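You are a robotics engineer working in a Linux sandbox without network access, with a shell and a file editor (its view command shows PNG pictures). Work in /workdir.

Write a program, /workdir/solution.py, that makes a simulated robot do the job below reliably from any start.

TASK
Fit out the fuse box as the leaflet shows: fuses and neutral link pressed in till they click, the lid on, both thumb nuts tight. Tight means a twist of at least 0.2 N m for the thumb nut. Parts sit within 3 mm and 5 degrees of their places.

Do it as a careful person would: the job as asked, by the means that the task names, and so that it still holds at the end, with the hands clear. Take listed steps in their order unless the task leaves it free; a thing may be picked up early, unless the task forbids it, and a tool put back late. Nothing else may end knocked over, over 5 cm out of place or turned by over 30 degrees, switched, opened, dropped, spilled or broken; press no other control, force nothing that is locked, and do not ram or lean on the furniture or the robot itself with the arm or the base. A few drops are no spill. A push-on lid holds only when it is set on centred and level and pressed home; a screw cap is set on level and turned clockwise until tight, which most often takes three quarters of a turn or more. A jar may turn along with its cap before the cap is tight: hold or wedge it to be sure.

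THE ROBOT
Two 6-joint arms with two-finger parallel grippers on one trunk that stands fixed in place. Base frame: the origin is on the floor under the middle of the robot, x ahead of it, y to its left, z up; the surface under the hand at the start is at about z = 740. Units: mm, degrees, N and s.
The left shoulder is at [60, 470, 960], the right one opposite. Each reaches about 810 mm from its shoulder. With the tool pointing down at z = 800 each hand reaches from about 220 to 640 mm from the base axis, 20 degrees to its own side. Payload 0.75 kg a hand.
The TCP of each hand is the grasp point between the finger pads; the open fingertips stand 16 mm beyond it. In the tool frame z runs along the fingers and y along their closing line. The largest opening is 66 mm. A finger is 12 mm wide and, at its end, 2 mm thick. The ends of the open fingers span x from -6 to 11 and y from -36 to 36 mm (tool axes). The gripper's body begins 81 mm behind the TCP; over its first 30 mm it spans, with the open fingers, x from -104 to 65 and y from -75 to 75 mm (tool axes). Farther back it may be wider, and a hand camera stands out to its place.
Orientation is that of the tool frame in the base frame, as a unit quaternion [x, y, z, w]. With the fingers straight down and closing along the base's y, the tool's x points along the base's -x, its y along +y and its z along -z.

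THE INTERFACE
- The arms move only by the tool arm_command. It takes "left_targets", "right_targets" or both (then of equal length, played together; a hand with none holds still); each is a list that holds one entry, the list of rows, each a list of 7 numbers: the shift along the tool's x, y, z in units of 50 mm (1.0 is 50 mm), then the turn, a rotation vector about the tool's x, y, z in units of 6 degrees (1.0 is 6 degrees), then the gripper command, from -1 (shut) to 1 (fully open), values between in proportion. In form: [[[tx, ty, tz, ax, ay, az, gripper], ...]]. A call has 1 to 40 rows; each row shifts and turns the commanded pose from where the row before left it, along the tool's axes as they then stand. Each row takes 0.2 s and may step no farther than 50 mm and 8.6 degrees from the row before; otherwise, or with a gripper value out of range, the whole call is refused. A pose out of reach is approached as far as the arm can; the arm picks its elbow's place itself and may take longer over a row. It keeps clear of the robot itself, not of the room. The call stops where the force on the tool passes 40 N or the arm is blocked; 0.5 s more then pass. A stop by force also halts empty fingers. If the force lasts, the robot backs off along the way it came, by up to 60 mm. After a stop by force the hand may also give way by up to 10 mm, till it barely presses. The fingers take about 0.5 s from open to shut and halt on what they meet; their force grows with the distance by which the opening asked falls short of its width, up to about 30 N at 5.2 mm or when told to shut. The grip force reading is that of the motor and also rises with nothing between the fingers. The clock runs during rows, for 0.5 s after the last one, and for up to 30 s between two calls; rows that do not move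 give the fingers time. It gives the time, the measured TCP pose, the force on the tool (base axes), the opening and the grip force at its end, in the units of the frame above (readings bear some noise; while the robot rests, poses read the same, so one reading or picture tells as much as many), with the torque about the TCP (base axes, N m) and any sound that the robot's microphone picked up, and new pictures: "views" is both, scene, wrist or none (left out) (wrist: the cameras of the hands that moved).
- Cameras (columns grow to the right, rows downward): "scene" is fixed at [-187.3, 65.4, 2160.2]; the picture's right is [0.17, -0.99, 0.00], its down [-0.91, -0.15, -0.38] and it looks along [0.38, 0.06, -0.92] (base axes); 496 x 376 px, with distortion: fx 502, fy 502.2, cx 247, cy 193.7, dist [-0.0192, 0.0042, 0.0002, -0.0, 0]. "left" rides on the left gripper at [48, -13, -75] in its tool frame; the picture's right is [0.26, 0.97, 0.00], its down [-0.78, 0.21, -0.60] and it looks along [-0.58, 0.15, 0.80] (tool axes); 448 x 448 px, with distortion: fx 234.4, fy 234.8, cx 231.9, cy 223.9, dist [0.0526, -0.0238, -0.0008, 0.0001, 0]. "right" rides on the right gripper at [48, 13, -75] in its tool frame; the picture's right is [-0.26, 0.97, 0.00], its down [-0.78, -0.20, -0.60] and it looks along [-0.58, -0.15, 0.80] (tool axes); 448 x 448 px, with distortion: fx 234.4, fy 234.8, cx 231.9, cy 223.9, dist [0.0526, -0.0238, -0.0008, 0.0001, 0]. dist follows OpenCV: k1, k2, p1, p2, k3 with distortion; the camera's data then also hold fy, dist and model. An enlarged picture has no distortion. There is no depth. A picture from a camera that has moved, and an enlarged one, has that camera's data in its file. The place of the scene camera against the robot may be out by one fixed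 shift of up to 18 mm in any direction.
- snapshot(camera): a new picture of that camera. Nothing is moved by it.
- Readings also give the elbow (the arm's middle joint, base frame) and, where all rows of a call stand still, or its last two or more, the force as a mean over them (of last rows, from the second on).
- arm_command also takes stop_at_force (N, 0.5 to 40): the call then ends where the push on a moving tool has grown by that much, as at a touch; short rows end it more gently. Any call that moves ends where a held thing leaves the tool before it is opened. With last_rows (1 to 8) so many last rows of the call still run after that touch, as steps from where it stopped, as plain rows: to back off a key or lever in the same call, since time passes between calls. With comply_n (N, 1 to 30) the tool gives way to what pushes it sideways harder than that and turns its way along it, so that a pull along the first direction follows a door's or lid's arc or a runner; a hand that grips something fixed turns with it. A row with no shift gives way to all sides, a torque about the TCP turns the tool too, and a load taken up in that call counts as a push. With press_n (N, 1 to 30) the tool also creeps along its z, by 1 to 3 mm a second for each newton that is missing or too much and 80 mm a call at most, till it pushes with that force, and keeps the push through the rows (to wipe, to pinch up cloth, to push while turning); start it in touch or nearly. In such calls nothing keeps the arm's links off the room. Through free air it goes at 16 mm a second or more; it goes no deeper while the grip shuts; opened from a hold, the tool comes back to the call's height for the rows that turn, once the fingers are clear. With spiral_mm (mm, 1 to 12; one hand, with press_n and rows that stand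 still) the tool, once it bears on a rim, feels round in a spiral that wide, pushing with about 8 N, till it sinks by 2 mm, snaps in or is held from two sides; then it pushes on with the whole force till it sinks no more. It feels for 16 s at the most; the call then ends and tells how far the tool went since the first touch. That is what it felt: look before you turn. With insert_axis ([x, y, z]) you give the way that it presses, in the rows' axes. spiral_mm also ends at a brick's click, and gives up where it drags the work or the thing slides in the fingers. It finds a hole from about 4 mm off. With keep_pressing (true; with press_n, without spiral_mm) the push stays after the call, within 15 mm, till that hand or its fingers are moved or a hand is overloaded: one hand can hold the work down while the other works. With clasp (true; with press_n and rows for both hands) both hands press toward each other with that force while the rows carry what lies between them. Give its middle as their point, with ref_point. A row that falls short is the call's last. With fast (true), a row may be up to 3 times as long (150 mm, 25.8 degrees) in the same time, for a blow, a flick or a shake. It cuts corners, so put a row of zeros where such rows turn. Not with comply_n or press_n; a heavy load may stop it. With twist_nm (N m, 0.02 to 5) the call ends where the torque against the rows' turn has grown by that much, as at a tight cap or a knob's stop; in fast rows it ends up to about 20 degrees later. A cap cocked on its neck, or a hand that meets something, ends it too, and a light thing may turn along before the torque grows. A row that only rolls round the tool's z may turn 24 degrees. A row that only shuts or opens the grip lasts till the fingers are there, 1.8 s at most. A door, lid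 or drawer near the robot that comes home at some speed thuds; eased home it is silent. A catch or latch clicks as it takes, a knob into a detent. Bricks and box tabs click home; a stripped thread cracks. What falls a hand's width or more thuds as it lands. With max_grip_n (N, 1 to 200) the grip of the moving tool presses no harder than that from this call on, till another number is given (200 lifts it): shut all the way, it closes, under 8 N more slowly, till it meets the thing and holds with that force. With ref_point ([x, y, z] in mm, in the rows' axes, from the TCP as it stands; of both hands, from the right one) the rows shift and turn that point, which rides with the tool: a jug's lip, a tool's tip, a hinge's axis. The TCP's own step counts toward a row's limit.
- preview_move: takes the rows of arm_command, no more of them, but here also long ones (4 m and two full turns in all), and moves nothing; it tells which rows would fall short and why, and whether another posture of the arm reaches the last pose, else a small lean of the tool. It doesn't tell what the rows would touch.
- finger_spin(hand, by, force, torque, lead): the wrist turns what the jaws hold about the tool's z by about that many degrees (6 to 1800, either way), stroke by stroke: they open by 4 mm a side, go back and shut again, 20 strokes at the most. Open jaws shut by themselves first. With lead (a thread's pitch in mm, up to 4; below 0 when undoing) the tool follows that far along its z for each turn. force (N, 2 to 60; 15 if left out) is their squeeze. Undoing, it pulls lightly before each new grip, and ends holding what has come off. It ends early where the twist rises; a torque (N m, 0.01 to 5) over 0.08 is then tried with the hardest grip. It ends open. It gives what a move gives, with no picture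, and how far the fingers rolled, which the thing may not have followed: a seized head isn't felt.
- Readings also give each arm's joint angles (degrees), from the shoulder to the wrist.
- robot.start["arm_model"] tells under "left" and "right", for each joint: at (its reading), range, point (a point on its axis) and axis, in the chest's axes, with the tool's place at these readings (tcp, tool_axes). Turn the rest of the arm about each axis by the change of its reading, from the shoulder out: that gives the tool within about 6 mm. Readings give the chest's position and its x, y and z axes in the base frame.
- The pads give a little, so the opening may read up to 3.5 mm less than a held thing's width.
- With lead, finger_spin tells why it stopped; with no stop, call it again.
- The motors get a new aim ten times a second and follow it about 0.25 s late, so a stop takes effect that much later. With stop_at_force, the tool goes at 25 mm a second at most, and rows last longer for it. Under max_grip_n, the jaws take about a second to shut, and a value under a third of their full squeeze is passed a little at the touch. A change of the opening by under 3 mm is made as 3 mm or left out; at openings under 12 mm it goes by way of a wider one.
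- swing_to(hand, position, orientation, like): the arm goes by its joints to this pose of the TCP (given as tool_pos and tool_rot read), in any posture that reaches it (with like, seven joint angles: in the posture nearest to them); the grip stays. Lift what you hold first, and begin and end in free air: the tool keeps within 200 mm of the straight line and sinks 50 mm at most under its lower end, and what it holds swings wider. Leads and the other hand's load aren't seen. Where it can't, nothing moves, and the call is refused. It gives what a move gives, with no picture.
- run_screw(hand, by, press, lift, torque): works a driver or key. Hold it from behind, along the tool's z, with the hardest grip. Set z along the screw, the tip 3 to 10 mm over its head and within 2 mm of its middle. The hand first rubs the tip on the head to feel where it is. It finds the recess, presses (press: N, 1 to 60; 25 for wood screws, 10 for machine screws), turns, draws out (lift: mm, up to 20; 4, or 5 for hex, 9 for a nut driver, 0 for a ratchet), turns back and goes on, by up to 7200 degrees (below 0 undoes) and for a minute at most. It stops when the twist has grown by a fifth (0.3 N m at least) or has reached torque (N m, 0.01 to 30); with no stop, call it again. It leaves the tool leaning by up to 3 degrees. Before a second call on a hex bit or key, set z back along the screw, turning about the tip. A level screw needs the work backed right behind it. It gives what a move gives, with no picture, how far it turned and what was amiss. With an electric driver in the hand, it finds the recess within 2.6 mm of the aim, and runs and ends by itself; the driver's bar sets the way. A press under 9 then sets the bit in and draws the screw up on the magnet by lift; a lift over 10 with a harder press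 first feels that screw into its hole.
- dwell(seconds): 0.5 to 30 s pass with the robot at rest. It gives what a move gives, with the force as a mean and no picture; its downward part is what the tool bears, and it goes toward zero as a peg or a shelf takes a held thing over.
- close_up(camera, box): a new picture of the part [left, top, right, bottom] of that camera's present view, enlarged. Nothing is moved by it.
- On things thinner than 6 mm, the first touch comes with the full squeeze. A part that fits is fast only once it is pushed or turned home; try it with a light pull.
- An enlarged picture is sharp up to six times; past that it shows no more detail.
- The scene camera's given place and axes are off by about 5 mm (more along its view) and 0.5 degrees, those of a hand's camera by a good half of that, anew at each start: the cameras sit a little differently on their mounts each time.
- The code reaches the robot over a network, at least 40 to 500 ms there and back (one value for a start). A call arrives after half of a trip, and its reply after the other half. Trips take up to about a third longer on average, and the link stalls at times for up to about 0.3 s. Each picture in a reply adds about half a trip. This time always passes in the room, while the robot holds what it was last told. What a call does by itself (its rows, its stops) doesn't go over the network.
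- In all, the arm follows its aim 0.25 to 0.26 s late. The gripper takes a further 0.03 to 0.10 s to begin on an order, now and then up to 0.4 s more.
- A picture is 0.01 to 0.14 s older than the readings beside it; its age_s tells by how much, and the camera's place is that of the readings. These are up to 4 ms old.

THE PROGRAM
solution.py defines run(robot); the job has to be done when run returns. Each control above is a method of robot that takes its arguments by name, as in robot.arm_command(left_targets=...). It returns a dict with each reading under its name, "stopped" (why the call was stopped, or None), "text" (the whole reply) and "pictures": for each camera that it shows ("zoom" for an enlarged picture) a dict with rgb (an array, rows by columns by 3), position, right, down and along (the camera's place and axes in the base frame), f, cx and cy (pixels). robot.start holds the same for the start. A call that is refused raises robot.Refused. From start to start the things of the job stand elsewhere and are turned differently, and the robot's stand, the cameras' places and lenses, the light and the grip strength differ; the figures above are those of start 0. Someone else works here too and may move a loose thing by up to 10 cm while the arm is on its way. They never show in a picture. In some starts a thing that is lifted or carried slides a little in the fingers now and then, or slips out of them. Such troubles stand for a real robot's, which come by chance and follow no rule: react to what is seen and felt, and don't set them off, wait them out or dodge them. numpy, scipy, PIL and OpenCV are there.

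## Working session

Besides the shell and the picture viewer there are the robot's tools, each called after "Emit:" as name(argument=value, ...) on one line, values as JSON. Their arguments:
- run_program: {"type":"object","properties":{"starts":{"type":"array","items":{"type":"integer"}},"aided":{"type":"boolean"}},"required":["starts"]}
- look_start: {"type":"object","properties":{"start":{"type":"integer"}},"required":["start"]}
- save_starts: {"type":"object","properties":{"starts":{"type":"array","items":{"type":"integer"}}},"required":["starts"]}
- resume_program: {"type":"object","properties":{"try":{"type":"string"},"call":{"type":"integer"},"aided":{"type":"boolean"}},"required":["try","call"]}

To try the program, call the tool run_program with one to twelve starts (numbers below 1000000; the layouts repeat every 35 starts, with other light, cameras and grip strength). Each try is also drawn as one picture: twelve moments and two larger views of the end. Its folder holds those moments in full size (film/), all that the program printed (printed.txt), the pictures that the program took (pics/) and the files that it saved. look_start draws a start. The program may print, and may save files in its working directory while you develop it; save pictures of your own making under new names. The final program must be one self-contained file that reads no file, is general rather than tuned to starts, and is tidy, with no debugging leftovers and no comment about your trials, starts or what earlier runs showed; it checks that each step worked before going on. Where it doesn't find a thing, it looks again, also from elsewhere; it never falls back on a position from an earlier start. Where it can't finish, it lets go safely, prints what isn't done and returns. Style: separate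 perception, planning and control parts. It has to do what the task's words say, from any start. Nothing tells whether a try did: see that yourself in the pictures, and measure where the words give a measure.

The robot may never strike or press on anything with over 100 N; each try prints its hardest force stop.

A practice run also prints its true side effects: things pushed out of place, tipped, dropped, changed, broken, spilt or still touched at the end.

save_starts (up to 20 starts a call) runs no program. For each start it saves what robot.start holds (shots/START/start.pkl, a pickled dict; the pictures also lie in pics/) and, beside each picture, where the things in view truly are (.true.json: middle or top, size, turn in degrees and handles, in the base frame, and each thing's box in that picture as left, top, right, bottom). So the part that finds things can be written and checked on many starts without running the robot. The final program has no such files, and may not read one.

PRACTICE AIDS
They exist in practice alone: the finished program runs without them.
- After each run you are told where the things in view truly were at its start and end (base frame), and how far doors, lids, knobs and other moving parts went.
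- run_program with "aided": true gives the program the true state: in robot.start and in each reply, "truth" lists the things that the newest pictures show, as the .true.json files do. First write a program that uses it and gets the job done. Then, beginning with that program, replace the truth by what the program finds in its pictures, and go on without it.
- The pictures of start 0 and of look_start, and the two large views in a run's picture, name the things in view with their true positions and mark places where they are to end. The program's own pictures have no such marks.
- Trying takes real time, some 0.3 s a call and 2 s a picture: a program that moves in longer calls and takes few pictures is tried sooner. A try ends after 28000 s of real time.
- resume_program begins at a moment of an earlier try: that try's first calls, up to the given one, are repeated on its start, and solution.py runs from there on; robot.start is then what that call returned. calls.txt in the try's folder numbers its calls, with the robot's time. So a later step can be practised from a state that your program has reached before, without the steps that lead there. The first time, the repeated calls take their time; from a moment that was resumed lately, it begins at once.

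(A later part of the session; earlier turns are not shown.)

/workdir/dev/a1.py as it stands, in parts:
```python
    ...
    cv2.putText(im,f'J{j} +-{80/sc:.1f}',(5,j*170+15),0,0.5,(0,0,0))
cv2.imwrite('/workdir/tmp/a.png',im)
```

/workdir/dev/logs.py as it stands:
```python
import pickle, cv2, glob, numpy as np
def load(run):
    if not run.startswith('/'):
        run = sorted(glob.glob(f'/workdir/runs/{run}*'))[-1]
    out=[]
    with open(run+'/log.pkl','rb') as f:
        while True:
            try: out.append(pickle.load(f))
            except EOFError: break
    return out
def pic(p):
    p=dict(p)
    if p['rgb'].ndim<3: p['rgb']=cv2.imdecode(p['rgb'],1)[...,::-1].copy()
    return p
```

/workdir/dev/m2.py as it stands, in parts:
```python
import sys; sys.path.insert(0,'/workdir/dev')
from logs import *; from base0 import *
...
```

```bash
cd /workdir; cat > src/10_geometry.py <<'EOF'
import itertools

import cv2
import numpy as np
from scipy.spatial import ConvexHull
from scipy.spatial.transform import Rotation


# =====================================================================================
# Geometry. Lengths in mm, angles in degrees; a pose is a 4 x 4 matrix.
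# =====================================================================================

RAD = np.pi / 180
EX, EY, EZ = np.eye(3)
TABLE_Z = 740.0


def unit(v):
    v = np.asarray(v, float)
    return v / np.maximum(np.linalg.norm(v, axis=-1, keepdims=True), 1e-12)


def rot(vector):
    """Rotation matrix of a rotation vector."""
    return cv2.Rodrigues(np.asarray(vector, float) * RAD)[0]


def rotvec(matrix):
    return Rotation.from_matrix(matrix).as_rotvec(degrees=True)


def pose(place=(0, 0, 0), axes=None):
    T = np.eye(4)
    T[:3, 3] = place
    if axes is not None:
        T[:3, :3] = axes
    return T


def turn(x=0.0, y=0.0, z=0.0):
    return pose(axes=rot((x, y, z)))


def shift(x=0.0, y=0.0, z=0.0):
    return pose((x, y, z))


def inv(T):
    return pose(-T[:3, :3].T @ T[:3, 3], T[:3, :3].T)


def apply(T, points):
    return np.asarray(points, float) @ T[:3, :3].T + T[:3, 3]


def nudge(T, d):
    """T shifted by d[:3] and turned by d[3:] about its own origin, both in the outer axes."""
    return pose(T[:3, 3] + d[:3], rot(d[3:]) @ T[:3, :3])


def between(A, B):
    """The nudge that takes pose A to pose B."""
    return np.r_[B[:3, 3] - A[:3, 3], rotvec(B[:3, :3] @ A[:3, :3].T)]


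def skew(v):
    return np.array([[0, -v[2], v[1]], [v[2], 0, -v[0]], [-v[1], v[0], 0]])


def reframe(R):
    """Maps a nudge into other axes."""
    return np.kron(np.eye(2), R)


def lever(arm):
    """Maps a nudge of a body to the nudge of a point that rides on it at the end of arm."""
    M = np.eye(6)
    M[:3, 3:] = -skew(arm) * RAD
    return M


def spread(*sigmas):
    """Covariance of a nudge from six standard deviations, or from one for shifts and one for turns."""
    return np.diag(np.square(np.repeat(sigmas, 6 // len(sigmas))).astype(float))


def angle(u, v):
    return np.degrees(np.arccos(np.clip(unit(u) @ unit(v), -1, 1)))


def heading(T):
    return np.degrees(np.arctan2(T[1, 0], T[0, 0]))


class Solid:
    """A convex body of one colour. Its edges are rows of (start, end, normal, other normal)."""

    def __init__(self, points, colour, weight=1.0):
        points = np.asarray(points, float)
        hull = ConvexHull(points)
        self.colour, self.weight = np.array(colour, float), weight
        self.points = points[hull.vertices]
        planes = hull.equations
        same = np.abs(planes[:, None] - planes[None]).max(axis=2) < 1e-4
        self.planes = planes[np.unique(same.argmax(axis=1))]
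        self.edges = np.array([
            [*points[np.intersect1d(hull.simplices[a], hull.simplices[b])], planes[a, :3], planes[b, :3]]
            for a, near in enumerate(hull.neighbors) for b in near if a < b and not same[a, b]])


def block(x, y, z, colour, weight=1.0):
    """A cuboid; each extent is a pair of bounds or a half width."""
    bounds = [(-v, v) if np.isscalar(v) else v for v in (x, y, z)]
    return Solid(list(itertools.product(*bounds)), colour, weight)


def prism(outline, z, colour, weight=1.0):
    return Solid([(x, y, h) for x, y in outline for h in z], colour, weight)


def ring(x, y, radius, sides=20, phase=0.0):
    a = np.arange(sides) * 2 * np.pi / sides + phase * RAD
    return np.c_[x + radius * np.cos(a), y + radius * np.sin(a)]


def lathe(x, y, profile, colour, weight=1.0, sides=20):
    """An upright round body from (height, radius) pairs."""
    return Solid([(*p, z) for z, radius in profile for p in ring(x, y, radius, sides)], colour, weight)


class Shape:
    """A rigid set of solids, with points sampled along their edges."""

    def __init__(self, solids, pitch=2.0):
        self.solids = solids
        self.points = np.vstack([s.points for s in solids])
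        self.low, self.high = self.points.min(axis=0), self.points.max(axis=0)
        self.centre = (self.low + self.high) / 2
        self.radius = np.linalg.norm(self.high - self.low) / 2
        rows = []
        for solid in solids:
            for start, end, first, second in solid.edges if solid.weight else ():
                count = max(1, int(np.linalg.norm(end - start) / pitch))
                rows += [np.r_[start + (end - start) * (k + 0.5) / count, unit(end - start), first, second,
                               solid.weight] for k in range(count)]
        rows = np.reshape(rows, (-1, 13))
        self.sample, self.tangent, self.first, self.second = np.split(rows[:, :12], 4, axis=1)
        self.weight = rows[:, 12]
EOF
cat > src/30_vision.py <<'EOF'


# =====================================================================================
# Perception, first layer: fitting the edges of a known shape to a picture.
# Poses in this layer are given in the camera's frame (x right, y down, z along).
# =====================================================================================

TABLE_COLOUR = np.array([100.0, 122.0, 148.0])
DARK_FLOOR = 14.0


class View:
    """A picture without distortion, with the pose that its camera was reported to have."""

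    def __init__(self, picture):
        rgb = np.ascontiguousarray(picture["rgb"])
        self.f = float(picture["f"])
        self.middle = np.array([picture["cx"], picture["cy"]]) - 0.5
        if picture.get("dist") is not None:
            lens = np.array([[self.f, 0, self.middle[0]], [0, picture["fy"], self.middle[1]], [0, 0, 1]])
            ideal = lens.copy()
            ideal[1, 1] = self.f
            maps = cv2.initUndistortRectifyMap(lens, np.array(picture["dist"], float), None, ideal,
                                               rgb.shape[1::-1], cv2.CV_32FC1)
            rgb = cv2.remap(rgb, *maps, cv2.INTER_CUBIC, borderMode=cv2.BORDER_REPLICATE)
        self.rgb = rgb
        self.size = np.array(rgb.shape[1::-1])
        axes = np.c_[picture["right"], picture["down"], picture["along"]]
        self.pose = pose(picture["position"], Rotation.from_matrix(axes).as_matrix())
        self._blurred = {}

    def project(self, points):
        return points[..., :2] / np.maximum(points[..., 2:], 1.0) * self.f + self.middle

    def rays(self, pixels):
        pixels = np.asarray(pixels, float)
        return np.concatenate([(pixels - self.middle) / self.f, np.ones(pixels.shape[:-1] + (1,))], axis=-1)

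    def shows(self, pixels, margin=3):
        return np.all((pixels >= margin) & (pixels < self.size - margin), axis=-1)

    def blurred(self, sigma):
        if sigma not in self._blurred:
            self._blurred[sigma] = cv2.GaussianBlur(self.rgb.astype(np.float32), (0, 0), sigma)
        return self._blurred[sigma]

    def colours(self, pixels, sigma=0.7):
        """Colours at a two-dimensional array of pixels."""
        return cv2.remap(self.blurred(sigma), pixels.astype(np.float32), None, cv2.INTER_LINEAR,
                         borderMode=cv2.BORDER_REPLICATE)


def cast(view, bodies, pixels):
    """What the rays through pixels meet first among (shape, pose) pairs: depth, normal, colour, body."""
    rays = view.rays(pixels)
    depth = np.full(len(rays), np.inf)
    normal = np.zeros((len(rays), 3))
    colour = np.tile(TABLE_COLOUR, (len(rays), 1))
    owner = np.full(len(rays), -1)
    for index, (shape, T) in enumerate(bodies):
        origin, local = inv(T)[:3, 3], rays @ T[:3, :3]
        aim = shape.centre - origin
        near = np.flatnonzero(np.linalg.norm(np.cross(unit(local), aim), axis=1) < shape.radius)
        for solid in shape.solids if len(near) else ():
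            corners = apply(T, solid.points)
            if corners[:, 2].max() < 1:
                continue
            chosen = near
            if corners[:, 2].min() > 1:
                outline = view.project(corners)
                chosen = near[np.all((pixels[near] >= outline.min(axis=0))
                                     & (pixels[near] <= outline.max(axis=0)), axis=1)]
                if not len(chosen):
                    continue
            slope = local[chosen] @ solid.planes[:, :3].T
            slope[np.abs(slope) < 1e-12] = 1e-12
            reach = -(solid.planes[:, :3] @ origin + solid.planes[:, 3]) / slope
            entries = np.where(slope < 0, reach, -np.inf)
            enter, leave = entries.max(axis=1), np.where(slope > 0, reach, np.inf).min(axis=1)
            hit = (enter < leave) & (enter > 0) & (enter < depth[chosen])
            rows = chosen[hit]
            depth[rows], colour[rows], owner[rows] = enter[hit], solid.colour, index
            normal[rows] = solid.planes[entries[hit].argmax(axis=1), :3] @ T[:3, :3].T
    return depth, normal, colour, owner


class Outline:
    """The edge points of a shape that a camera should see, with the contrast expected across each."""

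    def __init__(self, view, shape, T, others=(), limit=900, known_ground=True):
        points = apply(T, shape.sample)
        first = np.sum(shape.first @ T[:3, :3].T * points, axis=1) < 0
        second = np.sum(shape.second @ T[:3, :3].T * points, axis=1) < 0
        sharp = np.sum(shape.first * shape.second, axis=1) < 0.85
        keep = ((first != second) | (first & sharp)) & (points[:, 2] > 15) & view.shows(view.project(points))
        index = np.flatnonzero(keep)
        if len(index) > 2 * limit:
            index = index[np.linspace(0, len(index) - 1, 2 * limit).astype(int)]
        self.view, self.point, self.tangent = view, shape.sample[index], shape.tangent[index]
        points, pixels, across = self.place(T)
        depth, normal, colour, owner = (
            a.reshape(3, len(index), *a.shape[1:]) for a in
            cast(view, [(shape, T), *others], np.vstack([pixels, pixels - 1.2 * across, pixels + 1.2 * across])))
        self.contrast = np.log(colour[2] + DARK_FLOOR) - np.log(colour[1] + DARK_FLOOR)
        crease = np.linalg.norm(normal[2] - normal[1], axis=1) > 0.5
        change = np.abs(self.contrast).max(axis=1) > 0.02
        in_front = (owner[1:] > 0) & (depth[1:] < points[:, 2] - 0.5)
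        seen = (depth[0] > points[:, 2] - 0.4) & (crease | change) & ~in_front.any(axis=0)
        open_ground = (owner[1:] < 0).any(axis=0)
        if not known_ground:
            self.contrast[open_ground] = 0
        self.weight = shape.weight[index] * np.where(change | open_ground, 1.0, 0.35)
        chosen = np.flatnonzero(seen)
        if len(chosen) > limit:
            chosen = chosen[np.linspace(0, len(chosen) - 1, limit).astype(int)]
        self.index = index[chosen]
        self.point, self.tangent = self.point[chosen], self.tangent[chosen]
        self.contrast, self.weight = self.contrast[chosen], self.weight[chosen]

    def __len__(self):
        return len(self.point)

    def place(self, T):
        """The points in the camera's frame, their pixels and the picture's direction across the edge."""
        points = apply(T, self.point)
        pixels = self.view.project(points)
        along = unit(self.view.project(points + 0.1 * self.tangent @ T[:3, :3].T) - pixels)
        return points, pixels, along[:, ::-1] * (1, -1)

    def jacobian(self, T):
        """How far each point moves across its edge, in pixels, for a nudge of the shape."""
        points, _, across = self.place(T)
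        slope = np.c_[across, -np.sum(across * points[:, :2], axis=1) / points[:, 2]] * self.view.f / points[:, 2:]
        return np.c_[slope, np.cross(points - T[:3, 3], slope) * RAD]

    def likeness(self, steps):
        """From 0 to 1: how well colour steps (points by candidates by 3) agree with the expected ones."""
        def split(v):
            grey = v.mean(axis=-1, keepdims=True)
            return np.concatenate([grey, 1.3 * (v - grey)], axis=-1)

        steps, wanted = split(steps), split(self.contrast)[:, None]
        size, wanted_size = np.linalg.norm(steps, axis=-1), np.linalg.norm(wanted, axis=-1)
        agreement = np.sum(steps * wanted, axis=-1) / np.maximum(size * wanted_size, 1e-6)
        trust = np.clip((wanted_size - 0.25) / 0.45, 0, 1)
        needed = 0.1 + 0.15 * wanted_size
        return size ** 2 / (size ** 2 + needed ** 2) * (1 - trust + trust * np.clip(agreement + 0.15, 0, 1))

    def measure(self, T, reach):
        """For each point the offset to the best edge within reach pixels, and that edge's quality."""
        _, pixels, across = self.place(T)
        span = int(np.ceil(reach)) + 3
        offsets = np.arange(-span, span + 1)
        line = pixels[:, None] + offsets[None, :, None] * across[:, None]
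        along = (across[:, ::-1] * (1, -1))[:, None]
        profile = sum(self.view.colours(line + k * along) for k in (-2, -1, 0, 1, 2)) / 5
        logs = np.log(profile + DARK_FLOOR)
        likeness = self.likeness(logs[:, 4:] - logs[:, :-4])
        slope = np.linalg.norm(profile[:, 2:] - profile[:, :-2], axis=2)
        before, here, after = slope[:, :-2], slope[:, 1:-1], slope[:, 2:]
        peak = (here >= before) & (here > after)
        where = offsets[2:-2] + 0.5 * (before - after) / np.minimum(before - 2 * here + after, -1e-6)
        where = np.where(peak, where, offsets[2:-2])
        quality = likeness * peak * self.view.shows(line[:, 2:-2], 1)
        best = np.argmax(quality * np.exp(-0.5 * (where / (0.7 * reach)) ** 2), axis=1)
        rows = np.arange(len(best))
        return where[rows, best], quality[rows, best]

    def support(self, T, tolerance=1.5):
        """The share of the outline that the picture confirms."""
        if len(self) < 8:
            return 0.0
        offset, quality = self.measure(T, 2 * tolerance)
        return float(np.average(quality * np.exp(-0.5 * (offset / tolerance) ** 2), weights=self.weight))

    def vote(self, T, moves, sigma):
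        """Coarse support for each of many sets of pixel moves (sets by points by 2)."""
        _, pixels, across = self.place(T)
        pixels = (pixels + moves).transpose(1, 0, 2)
        step = (1.3 * sigma * across)[:, None]
        steps = (np.log(self.view.colours(pixels + step, sigma) + DARK_FLOOR)
                 - np.log(self.view.colours(pixels - step, sigma) + DARK_FLOOR))
        return self.weight @ (self.likeness(steps) * self.view.shows(pixels, 0)) / self.weight.sum()


class Fit:
    """A fitted pose, the information that the picture holds about it, and the share of edges confirmed."""

    def __init__(self, T, information, support, count):
        self.pose, self.information, self.support, self.count = T, information, support, count


def refine(view, shape, T, guess, covariance, others=(), reaches=(7, 5, 4, 3, 2.5, 2), known_ground=True):
    """Pulls the shape's edges onto the picture's, from pose T, held to a guess of the given covariance."""
    prior = np.linalg.inv(covariance)
    information = np.zeros((6, 6))
    for count, reach in enumerate(reaches):
        if count % 2 == 0:
            outline = Outline(view, shape, T, others, known_ground=known_ground)
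            if len(outline) < 8:
                return Fit(T, information, 0.0, len(outline))
        offset, quality = outline.measure(T, reach)
        J, strayed = outline.jacobian(T), between(guess, T)
        base = quality * outline.weight * min(1.0, 150 / outline.weight.sum())
        step = np.zeros(6)
        for scale in (reach, 0.5 * reach, 0.3 * reach, 0.3 * reach):
            weight = base / (1 + ((offset - J @ step) / scale) ** 2) ** 2 / max(1.0, 0.4 * reach) ** 2
            information = J.T * weight @ J
            step = np.linalg.solve(information + prior, J.T @ (weight * offset) - prior @ strayed)
        T = nudge(T, step)
    return Fit(T, information, outline.support(T), len(outline))


def search(view, shape, guess, covariance, others=(), known_ground=True, keep=3):
    """Finds a shape near a guess: tries many poses that the covariance allows, then refines the best few."""
    rng = np.random.default_rng(0)
    outline = Outline(view, shape, guess, others, 160, known_ground)
    if len(outline) < 8:
        return Fit(guess, np.zeros((6, 6)), 0.0, len(outline))
    root = np.linalg.cholesky(covariance)
    pixels = outline.place(guess)[1]

    def score(draws, sigma):
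        nudges = draws @ root.T
        turns = Rotation.from_rotvec(nudges[:, 3:], degrees=True).as_matrix()
        points = (outline.point @ guess[:3, :3].T) @ turns.transpose(0, 2, 1) + (guess[:3, 3] + nudges[:, :3])[:, None]
        return outline.vote(guess, view.project(points) - pixels, sigma) - 0.002 * np.sum(draws ** 2, axis=1)

    moves = outline.jacobian(guess) @ root
    gains, modes = np.linalg.eigh(moves.T @ moves / len(moves))
    gains = np.sqrt(np.maximum(gains, 1e-9))
    starts = [guess]
    if gains.max() > 1.5:
        sigma = float(np.clip(np.round(gains.max() / 5), 2, 5))
        draws = np.vstack([np.zeros(6), rng.normal(size=(2500, 6)) * np.where(gains > sigma, 1.3, 0.3) @ modes.T])
        for grain in (sigma, max(2.0, sigma - 2)):
            leaders = draws[np.argsort(-score(draws, grain))[:40]]
            jitter = rng.normal(size=(40, 25, 6)) * np.minimum(0.6, 0.8 * grain / gains) @ modes.T
            draws = np.vstack([leaders, (leaders[:, None] + jitter).reshape(-1, 6)])
        draws, starts = draws[np.argsort(-score(draws, 2.0))], []
        while len(draws) and len(starts) < keep:
            starts.append(nudge(guess, root @ draws[0]))
            draws = draws[np.linalg.norm((draws - draws[0]) @ modes * gains, axis=1) > 4]
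    fits = [refine(view, shape, T, guess, covariance, others, known_ground=known_ground) for T in starts]
    return max(fits, key=lambda fit: fit.support * min(1.0, fit.count / max(f.count for f in fits) + 0.2 if fit.count else 0))
EOF
cat > dev/core.py <<'EOF'
import glob, sys, os
sys.path.insert(0,'/workdir/dev')
for _f in sorted(glob.glob('/workdir/src/*.py')):
    exec(compile(open(_f).read(), _f, 'exec'))
from logs import load, pic
import json, pickle
from PIL import Image
np.set_printoptions(precision=2, suppress=True, linewidth=170)
def ldpic(f):
    f=f[:-4] if f.endswith('.png') else f
    if not f.startswith('/'): 
        r,n=f.split('/'); f=sorted(glob.glob(f'/workdir/runs/{r}*/pics/{n}*.png'))[0][:-4]
    z=json.load(open(f+'.json')); z['rgb']=np.array(Image.open(f+'.png').convert('RGB')); return z
def overlay(view, items, scale=1.5, gain=1.0, text=None, others=None):
    im=cv2.resize(np.clip(view.rgb*float(gain),0,255).astype(np.uint8),None,fx=scale,fy=scale,interpolation=cv2.INTER_CUBIC)
    for k,(shape,T) in enumerate(items):
        o=Outline(view,shape,T,items[:k]+items[k+1:]+list(others or []),3000)
        if not len(o): continue
        _,px,ac=o.place(T); off,q=o.measure(T,3)
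        for p,a,e,qq in zip(px,ac,off,q):
            p=(p+0.5)*scale-0.5
            cv2.circle(im,(int(p[0]*16),int(p[1]*16)),12,(0,255,0) if abs(e)<1.5 and qq>0.3 else (255,0,255),-1,cv2.LINE_AA,4)
    if text: cv2.putText(im,text,(4,16),0,0.5,(255,255,0),1,cv2.LINE_AA)
    return im
def grid(ims,cols,out='/workdir/tmp/a.png'):
    w=max(i.shape[1] for i in ims); h=max(i.shape[0] for i in ims); rows=(len(ims)+cols-1)//cols
    S=np.zeros((h*rows,w*cols,3),np.uint8)
    for k,i in enumerate(ims): S[k//cols*h:k//cols*h+i.shape[0],k%cols*w:k%cols*w+i.shape[1]]=i
    Image.fromarray(S).save(out)
def bundle(make, p, free, views, poses, others=None, reaches=(6,4,3,2,2), pose_sigma=(30,10), psig=3.0, known_ground=True, verbose=True):
    """Fits shape parameters p (dict) and one pose per view."""
    p=dict(p); poses=list(poses); n=len(free); p0=dict(p)
    for reach in reaches:
        sh=make(p)
        alt=[make({**p,k:p[k]+0.02}) for k in free]
        blocks=[]
        for i,(v,T) in enumerate(zip(views,poses)):
            o=Outline(v,sh,T,others[i] if others else (),4000,known_ground)
            if len(o)<8: blocks.append(None); continue
            off,q=o.measure(T,reach); J=o.jacobian(T); _,px,ac=o.place(T)
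            Jp=np.zeros((len(o),n))
            from scipy.spatial import cKDTree
            for j,a in enumerate(alt):
                d,ix=cKDTree(np.c_[a.sample,a.first+a.second]).query(np.c_[o.point,(sh.first+sh.second)[o.index]])
                D=a.sample[ix]-o.point; D-=np.sum(D*o.tangent,1)[:,None]*o.tangent; D[np.linalg.norm(D,axis=1)>0.3]=0
                Jp[:,j]=np.sum((v.project(apply(T,o.point+D))-px)*ac,1)/0.02
            blocks.append((off,q*o.weight,J,Jp))
        m=n+6*len(views); x=np.zeros(m)
        for sc in (reach,0.5*reach,0.35*reach,0.35*reach):
            H=np.diag(np.r_[np.full(n,1/psig**2),np.tile(np.repeat(1/np.square(pose_sigma),3),len(views))]); g=np.zeros(m)
            g[:n]=np.array([p0[k]-p[k] for k in free])/psig**2
            for i,b in enumerate(blocks):
                if b is None: continue
                off,w,J,Jp=b; ix=np.r_[np.arange(n),n+6*i+np.arange(6)]; A=np.c_[Jp,J]
                w=w/(1+((off-A@x[ix])/sc)**2)**2
                H[np.ix_(ix,ix)]+=A.T*w@A; g[ix]+=A.T@(w*off)
            x=np.linalg.solve(H,g)
        for j,k in enumerate(free): p[k]+=x[j]
        poses=[nudge(T,x[n+6*i:n+6*i+6]) for i,T in enumerate(poses)]
    sd=np.sqrt(np.diag(np.linalg.inv(H)))[:n]
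    if verbose: print(', '.join(f'{k}={p[k]:.2f}'+(f'(±{s:.1f})' if s>0.15 else '') for k,s in zip(free,sd)))
    return p,poses
EOF
cat > dev/fitbox.py <<'EOF'
from core import *
GREY=(140,141,136); FLOOR=(125,122,114); CER=(200,197,186); BRASS=(215,185,80); COPPER=(185,110,55); HEX=(115,100,85); STEEL=(190,190,190)
def make(p):
    g=type('P',(),p); S=[]
    S.append(block(g.ox-g.wt,g.oy-g.wt,(0,g.fz),FLOOR,0))
    for s in (-1,1):
        S.append(block(g.ox,sorted((s*g.oy,s*(g.oy-g.wt))),(0,g.wz),GREY))
    iy=g.oy-g.wt
    for ys in ((-iy,-g.n2),(-g.n1,g.n1),(g.n2,iy)): S.append(block((g.ox-g.wt,g.ox),ys,(0,g.wz),GREY))
    for ys in ((-iy,-g.nw),(g.nw,iy)): S.append(block((-g.ox,-g.ox+g.wt),ys,(0,g.wz),GREY))
    for s in (-1,1): S.append(block(sorted((s*g.ox,s*(g.ox-g.wt))),iy,(0,g.nz),GREY))
    for k in (-1.5,-.5,.5,1.5):
        y=k*g.pitch
        S.append(block(g.cx,(y-g.cy,y+g.cy),(g.fz,g.cz),CER))
        for s in (-1,1):
            S.append(block((s*g.tx-g.ta,s*g.tx+g.ta),(y-g.tb,y+g.tb),(g.fz,g.tz),BRASS))
            S.append(prism(ring(s*g.tx,y,g.hr,6,g.hp),(g.tz,g.tz+0.2),HEX))
            S.append(block(sorted((s*g.jx1,s*(g.tx-g.ta))),(y-g.sy,y+g.sy),(g.cz,g.sz),COPPER))
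            for t in (-1,1):
                S.append(Solid([(s*x,y+t*a,z) for x in (g.jx0,g.jx1) for a,z in ((g.ji,g.cz),(g.jo,g.cz),(g.jo,g.jz),(g.jf,g.jz),(g.ji,g.jk))],COPPER))
    for k in (-1,0,1):
        y=k*g.pitch
        for s in (-1,1):
            for t in (-1,1):
                S.append(Solid([(s*x,y+t*a,z) for x in (g.gx0,g.gx1) for a,z in ((g.gi,g.fz),(g.go,g.fz),(g.go,g.gz),(g.gf,g.gz),(g.gi,g.gk))],GREY))
            S.append(block(sorted((s*g.gx1,s*g.gx2)),(y-g.go,y+g.go),(g.fz,g.gz),GREY))
            if k:
                S.append(lathe(s*g.px,k*g.py,((g.fz,g.pr),(g.pz,g.pr)),(150,151,147)))
                S.append(lathe(s*g.px,k*g.py,((g.pz,g.qr),(g.qk,g.qr),(g.qz,g.qt)),(165,166,162),sides=12))
    for s in (-1,1):
        S.append(lathe(s*g.sx,s*g.sy2,((g.fz,g.sr),(g.hz,g.sr)),(150,151,147)))
        S.append(lathe(s*g.sx,s*g.sy2,((g.hz,g.ur),(g.uk,g.ur),(g.uz,g.ut)),STEEL,sides=12))
        for t in (-1,1):
            S.append(block((s*g.ax-g.aa,s*g.ax+g.aa),sorted((t*g.oy,t*g.ay)),(0,g.az),GREY))
    return Shape(S,2.5)
P=dict(ox=93,oy=104,wt=4,fz=4,wz=32,n1=17,n2=47,nw=23,nz=8,pitch=48,cx=42,cy=15,cz=12,tx=57,ta=8,tb=8,tz=24,hr=4,hp=0,sy=6,sz=15,jx0=30,jx1=40,ji=3.2,jo=7,jz=34,jf=6,jk=29,
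  gx0=35,gx1=44.5,gx2=46.5,gi=2,go=5,gz=26,gf=4.5,gk=22,px=56,py=48,pr=5.5,pz=34,qr=2.5,qk=42,qz=46,qt=1.5,sx=79,sy2=89,sr=7,hz=85,ur=3,uk=97,uz=99,ut=2,ax=60,aa=10,ay=126,az=4)
if __name__=='__main__':
    B=shift(407,261.7,740)@turn(z=0.2)
    sh=make(P); views=[];poses=[]
    v=View(ldpic('003/016')); f=search(v,sh,inv(v.pose)@B,spread(2,.5)); views.append(v); poses.append(f.pose); B=v.pose@f.pose; print(B,f.support)
    import time
    for full,zs in (('114',('116','117','118')),('121',('123','124','125')),('129',('130','131','132')),('136',('137','138','139'))):
        v=View(ldpic('004/'+full)); t=time.time()
        G=inv(v.pose)@B; Lv=lever(G[:3,3]); cov=Lv@spread(10,3)@Lv.T
        f=search(v,sh,G,cov); print(full,f.support,between(v.pose,B@inv(f.pose)),time.time()-t)
        views.append(v); poses.append(f.pose)
        for z in zs: views.append(View(ldpic('004/'+z))); poses.append(f.pose)
    grid([overlay(views[i],[(sh,poses[i])],1.3) for i in (0,1,5,9,13,6)],3)
    pickle.dump((views,poses),open('/workdir/tmp/boxviews.pkl','wb'))
EOF
cd dev; python3 fitbox.py
```

```text
[[  1.     0.    -0.   406.3 ]
 [ -0.     1.    -0.   262.04]
 [  0.     0.     1.   739.37]
 [  0.     0.     0.     1.  ]] 0.5364107632973002
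114 0.529298717652072 [-17.73  15.03  -3.68   0.03   1.84   1.41] 0.610116720199585
121 0.5104868604818912 [-15.51  15.78  -4.67  -0.76   2.18   1.16] 0.5855288505554199
129 0.587311237981336 [-12.63  12.48  -5.99   0.61   2.32   1.04] 0.5947878360748291
136 0.5629170890622502 [-12.53  16.38  -2.92   0.2    2.88   1.48] 0.7513773441314697
```

View /workdir/tmp/a.png

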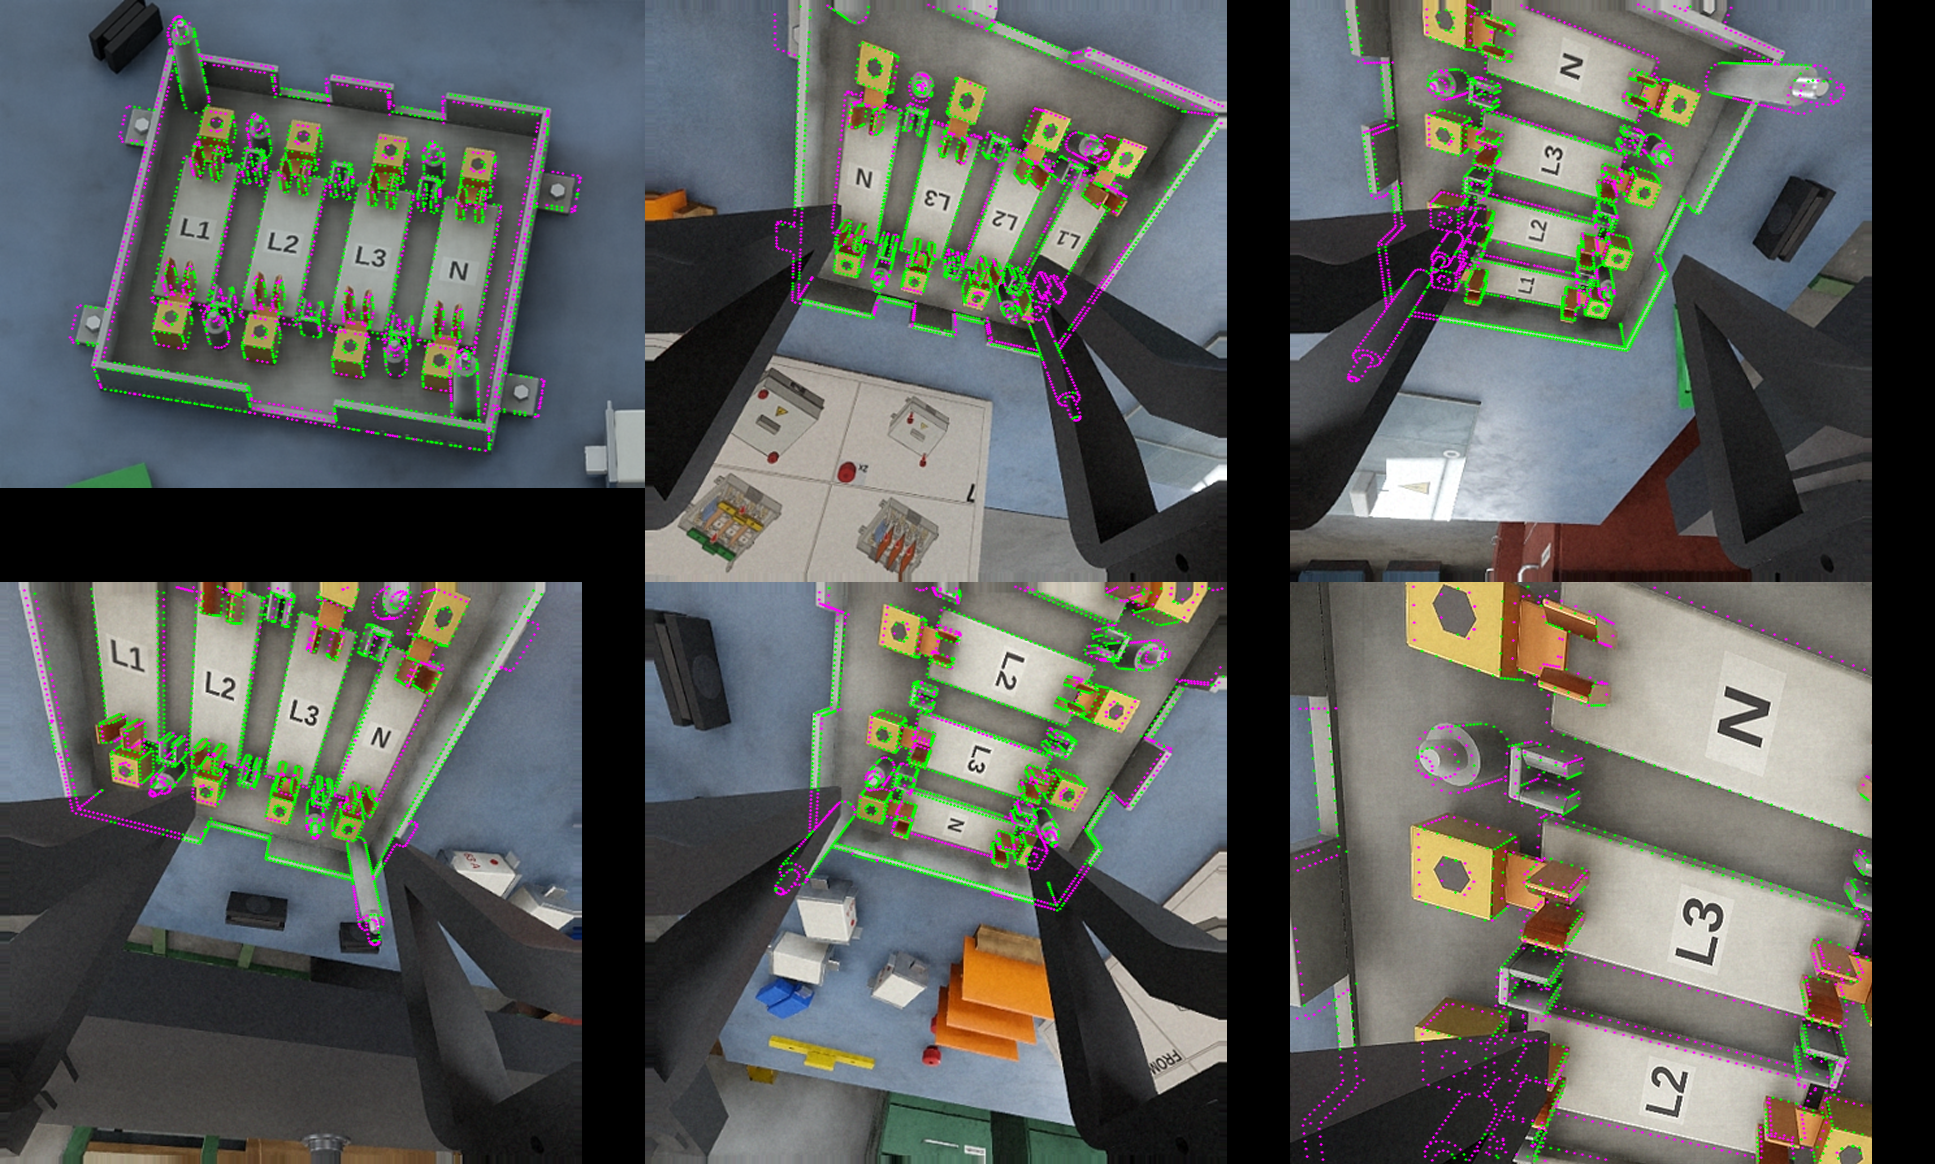

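```bash
cd /workdir/dev; cat > fitfinger.py <<'EOF'
from core import *
DARK=(45,45,47)
def fingers(p,gap):
    g=type('P',(),p); S=[]
    for s in (-1,1):
        sec=[(16,g.xa0,g.xb0,g.yi0,g.yo0),(-25,g.xa1,g.xb1,g.yi1,g.yo1)]
        S.append(Solid([(x,s*(gap/2+y),z) for z,a,b,i,o in sec for x in (a,b) for y in (i,o)],DARK))
        sec=[(-25,g.xa1,g.xb1,g.yi1,g.yo1),(-48,-27,27,6.5,23),(-66,-27,27,7,23)]
        S.append(Solid([(x,s*(gap/2+y),z) for z,a,b,i,o in sec for x in (a,b) for y in (i,o)],DARK,0))
    sh=Shape(S,1.0)
    keep=sh.sample[:,2]>-23
    for a in ('sample','tangent','first','second','weight'): setattr(sh,a,getattr(sh,a)[keep])
    return sh
P=dict(xa0=-5,xb0=5,yi0=0,yo0=2,xa1=-18,xb1=18,yi1=4.3,yo1=16)
if __name__=='__main__':
    log=load('005'); views=[];poses=[];gaps=[]
    T=None
    for n,name,kw,r in log[1:]:
        if 'right_tool_pos' in r: T=pose(r['right_tool_pos'],Rotation.from_quat(r['right_tool_rot']).as_matrix()); gap=r['right_finger_gap']
        if name=='close_up' and kw['camera']=='scene' and r['pictures']['zoom']['f']>2000:
            v=View(pic(r['pictures']['zoom'])); f=search(v,fingers(P,gap),inv(v.pose)@T,spread(10,2),known_ground=False)
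            print(gap,f.support,between(T,v.pose@f.pose)); views.append(v); poses.append(f.pose); gaps.append(gap)
    grid([overlay(v,[(fingers(P,g),T)],1,1.5) for v,T,g in zip(views,poses,gaps)][:6]+[overlay(View(s['pictures'][h]),[(fingers(P,66),inv(View(s['pictures'][h]).pose)@pose(s[h+'_tool_pos'],Rotation.from_quat(s[h+'_tool_rot']).as_matrix()))],1,1.5) for i,h in ((3,'left'),(3,'right'),(4,'left')) for s in [pickle.load(open(f'/workdir/shots/{i}/start.pkl','rb'))]],3)
    pickle.dump((views,poses,gaps),open('/workdir/tmp/fv.pkl','wb'))
EOF
python3 fitfinger.py
```

```text
66.0 0.6962235819483189 [ 4.79  0.85 -4.69  1.36  0.46 -2.14]
0.0 0.643509030015929 [ 2.43 -0.65  1.15  1.02  1.    3.13]
65.8 0.7966780250353109 [ 5.48  1.73 -1.63  4.84  0.21 -4.35]
0.0 0.8215902060212266 [ 4.12  1.72  0.41  3.08 -3.11 -6.35]
65.8 0.7150198611133349 [-0.31  2.06 -1.2   1.69 -0.51  4.16]
0.0 0.8599472414246896 [ 0.15  1.69 -1.43 -2.89 -3.4   0.62]
65.8 0.6985272164202571 [  9.76   1.48 -15.86   0.24  -0.42  -1.46]
0.0 0.6343870124149364 [ 1.97 -0.67  0.77  0.76  1.4   2.96]
```

View /workdir/tmp/a.png

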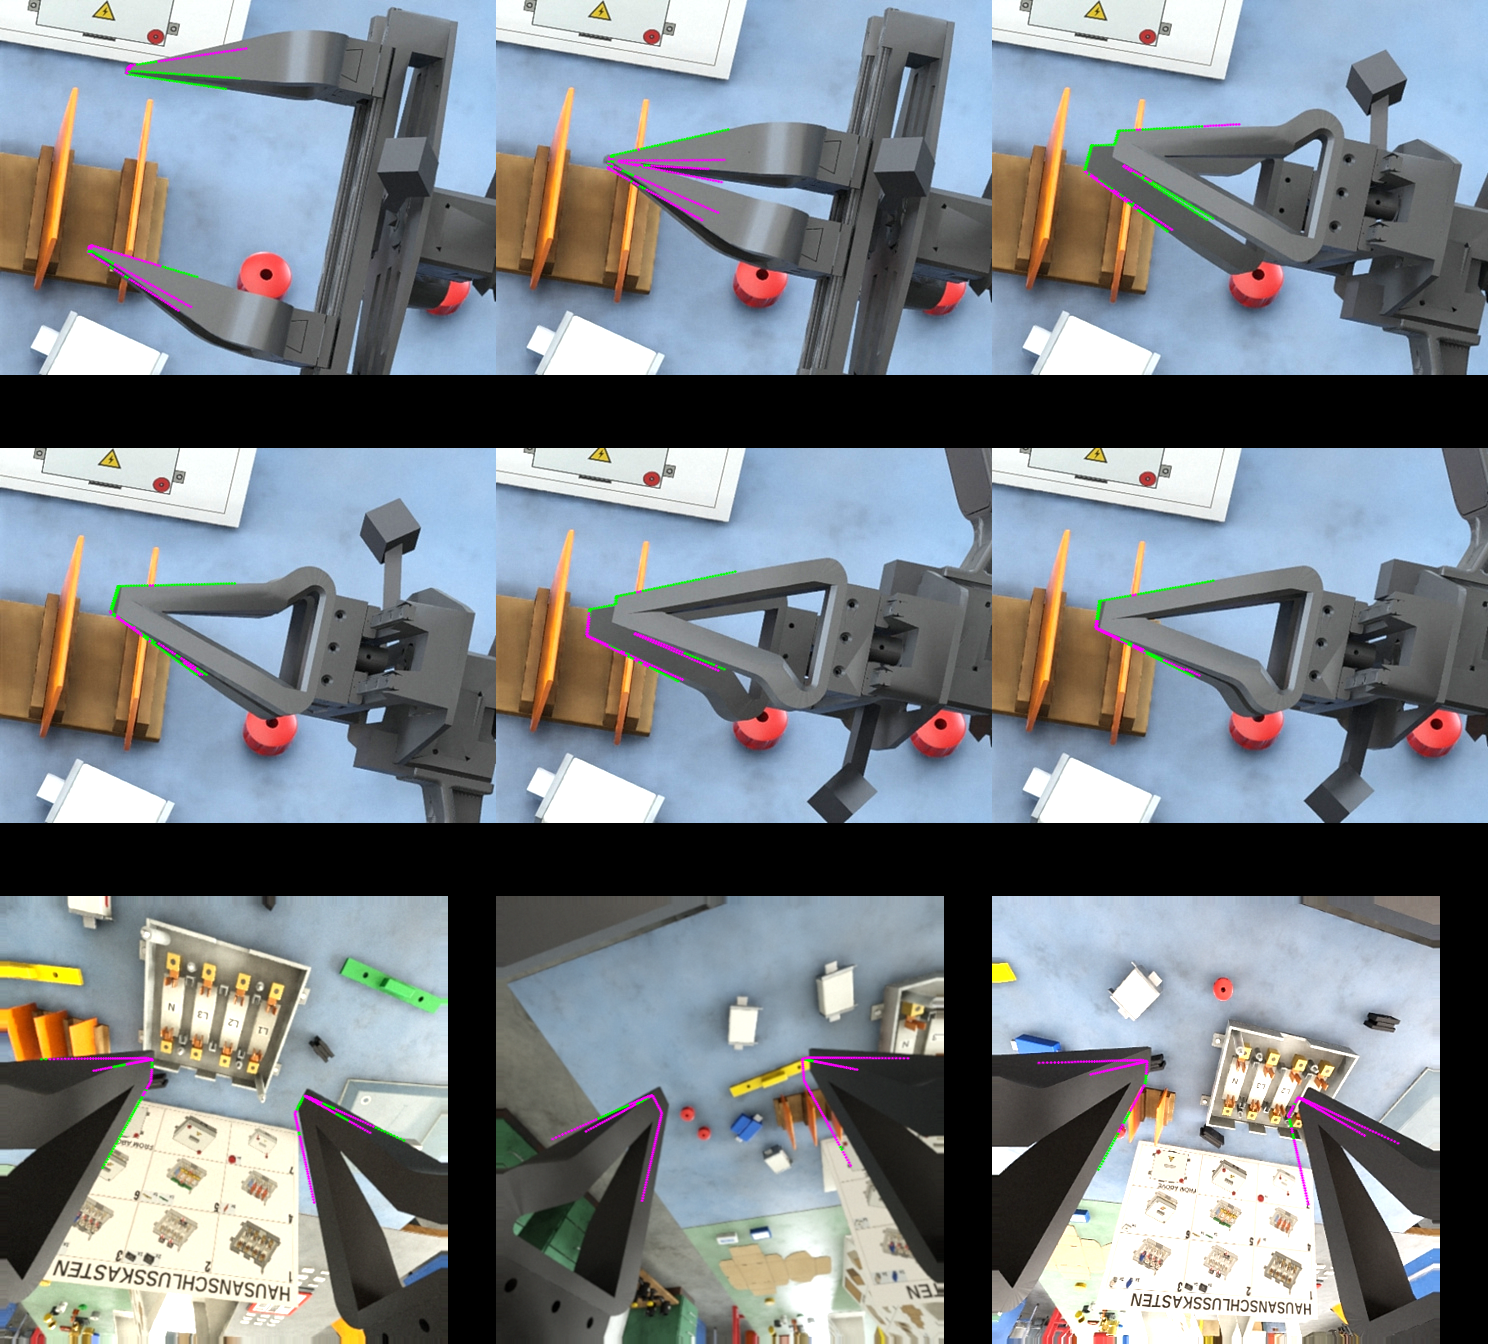

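```bash
cd /workdir/dev; python3 - <<'EOF'
s=open('core.py').read()
i=s.index('def bundle')
s=s[:i]+'''def bundle(make, p, free, obs, poses, priors=None, reaches=(6,4,3,2,2), psig=3.0, known_ground=True, verbose=True):
    """obs: list of dict(view, g=pose index, arg=make argument, others, pre=fixed transform before pose, post=after). priors: {g:(T,cov)}"""
    from scipy.spatial import cKDTree
    p=dict(p); poses=list(poses); n=len(free); p0=dict(p); priors=priors or {}
    for reach in reaches:
        cache={}
        blocks=[]
        for ob in obs:
            arg=ob.get('arg'); mk=(lambda q:make(q)) if arg is None else (lambda q:make(q,arg))
            if arg not in cache:
                sh=mk(p); Ds=[]
                for k in free:
                    a=mk({**p,k:p[k]+0.02})
                    d,ix=cKDTree(np.c_[a.sample,a.first+a.second]).query(np.c_[sh.sample,sh.first+sh.second])
                    D=a.sample[ix]-sh.sample; D-=np.sum(D*sh.tangent,1)[:,None]*sh.tangent; D[np.linalg.norm(D,axis=1)>0.3]=0; Ds.append(D)
                cache[arg]=sh,Ds
            sh,Ds=cache[arg]; v=ob['view']; pre=ob.get('pre',np.eye(4)); T=pre@poses[ob['g']]
            o=Outline(v,sh,T,ob.get('others',()),4000,known_ground)
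            if len(o)<8: continue
            off,q=o.measure(T,reach*ob.get('rs',1)); J=o.jacobian(T)@reframe(pre[:3,:3]); _,px,ac=o.place(T)
            Jp=np.array([np.sum((v.project(apply(T,o.point+D[o.index]))-px)*ac,1)/0.02 for D in Ds]).reshape(n,len(o)).T
            blocks.append((ob['g'],off,q*o.weight*ob.get('w',1),J,Jp,ob.get('rs',1)))
        m=n+6*len(poses); x=np.zeros(m)
        for sc in (reach,0.5*reach,0.35*reach,0.35*reach):
            H=np.diag(np.r_[np.full(n,1/psig**2),np.tile(np.repeat(1/np.square([30,10.]),3),len(poses))]); g=np.zeros(m)
            g[:n]=np.array([p0[k]-p[k] for k in free])/psig**2
            for i,(T0,cov) in priors.items():
                ix=n+6*i+np.arange(6); I=np.linalg.inv(cov); H[np.ix_(ix,ix)]+=I; g[ix]-=I@between(T0,poses[i])
            for i,off,w,J,Jp,rs in blocks:
                ix=np.r_[np.arange(n),n+6*i+np.arange(6)]; A=np.c_[Jp,J]
                w=w/(1+((off-A@x[ix])/sc/rs)**2)**2
                H[np.ix_(ix,ix)]+=A.T*w@A; g[ix]+=A.T@(w*off)
            x=np.linalg.solve(H,g)
        for j,k in enumerate(free): p[k]+=x[j]
        poses=[nudge(T,x[n+6*i:n+6*i+6]) for i,T in enumerate(poses)]
    sd=np.sqrt(np.diag(np.linalg.inv(H)))[:n]
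    if verbose: print(', '.join(f'{k}={p[k]:.2f}'+(f'(±{s:.1f})' if s>0.15 else '') for k,s in zip(free,sd)))
    return p,poses
def tool(r,side): return pose(r[side+'_tool_pos'],Rotation.from_quat(r[side+'_tool_rot']).as_matrix())
'''
open('core.py','w').write(s)
EOF
cat > fitfinger2.py <<'EOF'
from fitfinger import *
P=dict(xa0=-4.5,xb0=7,yi0=0,yo0=2,xa1=-19,xb1=18,yi1=4.3,yo1=17)
obs=[];poses=[];priors={}
def mountprior(G): 
    L=lever(G[:3,3]); return L@spread(2,0.3)@L.T
log=load('005'); sv,sp,sg=pickle.load(open('/workdir/tmp/fv.pkl','rb')); k=0
for n,name,kw,r in log[1:]:
    if 'right_tool_pos' in r: T=tool(r,'right'); gap=r['right_finger_gap']
    if name=='close_up' and kw['camera']=='scene' and r['pictures']['zoom']['f']>2000:
        v=sv[k]
        if k%2==0:
            G=inv(v.pose)@T; priors[len(poses)]=(G,spread(5,5,5,2,2,1.5)); G=G.copy(); G[:3,3]=sp[k+1][:3,3]; poses.append(G)
        obs.append(dict(view=v,g=len(poses)-1,arg=gap)); k+=1
g=len(poses); c=0
for n,name,kw,r in log[1:]:
    if 'right_tool_pos' in r: T=tool(r,'right'); gap=r['right_finger_gap']
    if name=='snapshot' and kw['camera']=='right' and c<4:
        v=View(pic(r['pictures']['right'])); G=inv(v.pose)@T
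        if c==0: priors[g]=(G,mountprior(G)); poses.append(search(v,fingers(P,gap),G,mountprior(G)).pose)
        obs.append(dict(view=v,g=g,arg=gap,w=2)); c+=1
for i in range(20):
    s=pickle.load(open(f'/workdir/shots/{i}/start.pkl','rb'))
    for h in ('left','right'):
        v=View(s['pictures'][h]); G=inv(v.pose)@tool(s,h); priors[len(poses)]=(G,mountprior(G))
        obs.append(dict(view=v,g=len(poses),arg=66.0,w=0.3)); poses.append(search(v,fingers(P,66),G,mountprior(G)).pose)
for it in range(3):
    P,poses=bundle(fingers,P,list(P),obs,poses,priors,reaches=(10,8,6,4,3,3) if it<2 else (3,2,2),known_ground=False)
    for ob in obs[12:]:
        G,cov=priors[ob['g']]; 
        if it<2: poses[ob['g']]=search(ob['view'],fingers(P,66),G,cov).pose
d=np.array([between(inv(priors[g][0]),inv(poses[g])) for g in range(5,len(poses))])
print(d[::2].mean(0),d[1::2].mean(0),d.std(0))
for g in range(5): print(between(priors[g][0],poses[g]))
grid([overlay(ob['view'],[(fingers(P,ob['arg']),poses[ob['g']])],1,1.5) for ob in [obs[i] for i in (0,1,2,8,10,11,14,15,16)]],3)
EOF
python3 fitfinger2.py
```

```text
xa0=-0.72(±0.3), xb0=9.30(±0.3), yi0=-0.32, yo0=0.43, xa1=-15.10(±0.3), xb1=17.61(±0.3), yi1=3.48, yo1=18.07
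xa0=-0.29(±0.3), xb0=9.70(±0.3), yi0=-0.45, yo0=0.29, xa1=-14.54(±0.3), xb1=17.90(±0.3), yi1=3.27, yo1=18.28
xa0=-0.44(±0.3), xb0=9.52(±0.3), yi0=-0.39, yo0=0.48, xa1=-14.79(±0.3), xb1=17.72(±0.3), yi1=3.40, yo1=18.52
[-0.25  0.11  0.61  0.05 -0.01 -0.07] [ 0.26 -0.28  1.75 -0.08  0.04  0.12] [2.73 1.8  2.44 0.14 0.09 0.19]
[ -2.82  -1.33 -10.39  -0.88   1.88   2.02]
[-2.4  -0.76 -2.55 -0.15 -3.13  2.67]
[-1.42 -3.38 -0.56 -0.37 -4.23  1.19]
[-2.03 -1.96 -8.47  4.79  2.19  0.88]
[ 0.23  2.84 -3.04 -0.22 -0.17 -0.34]
```

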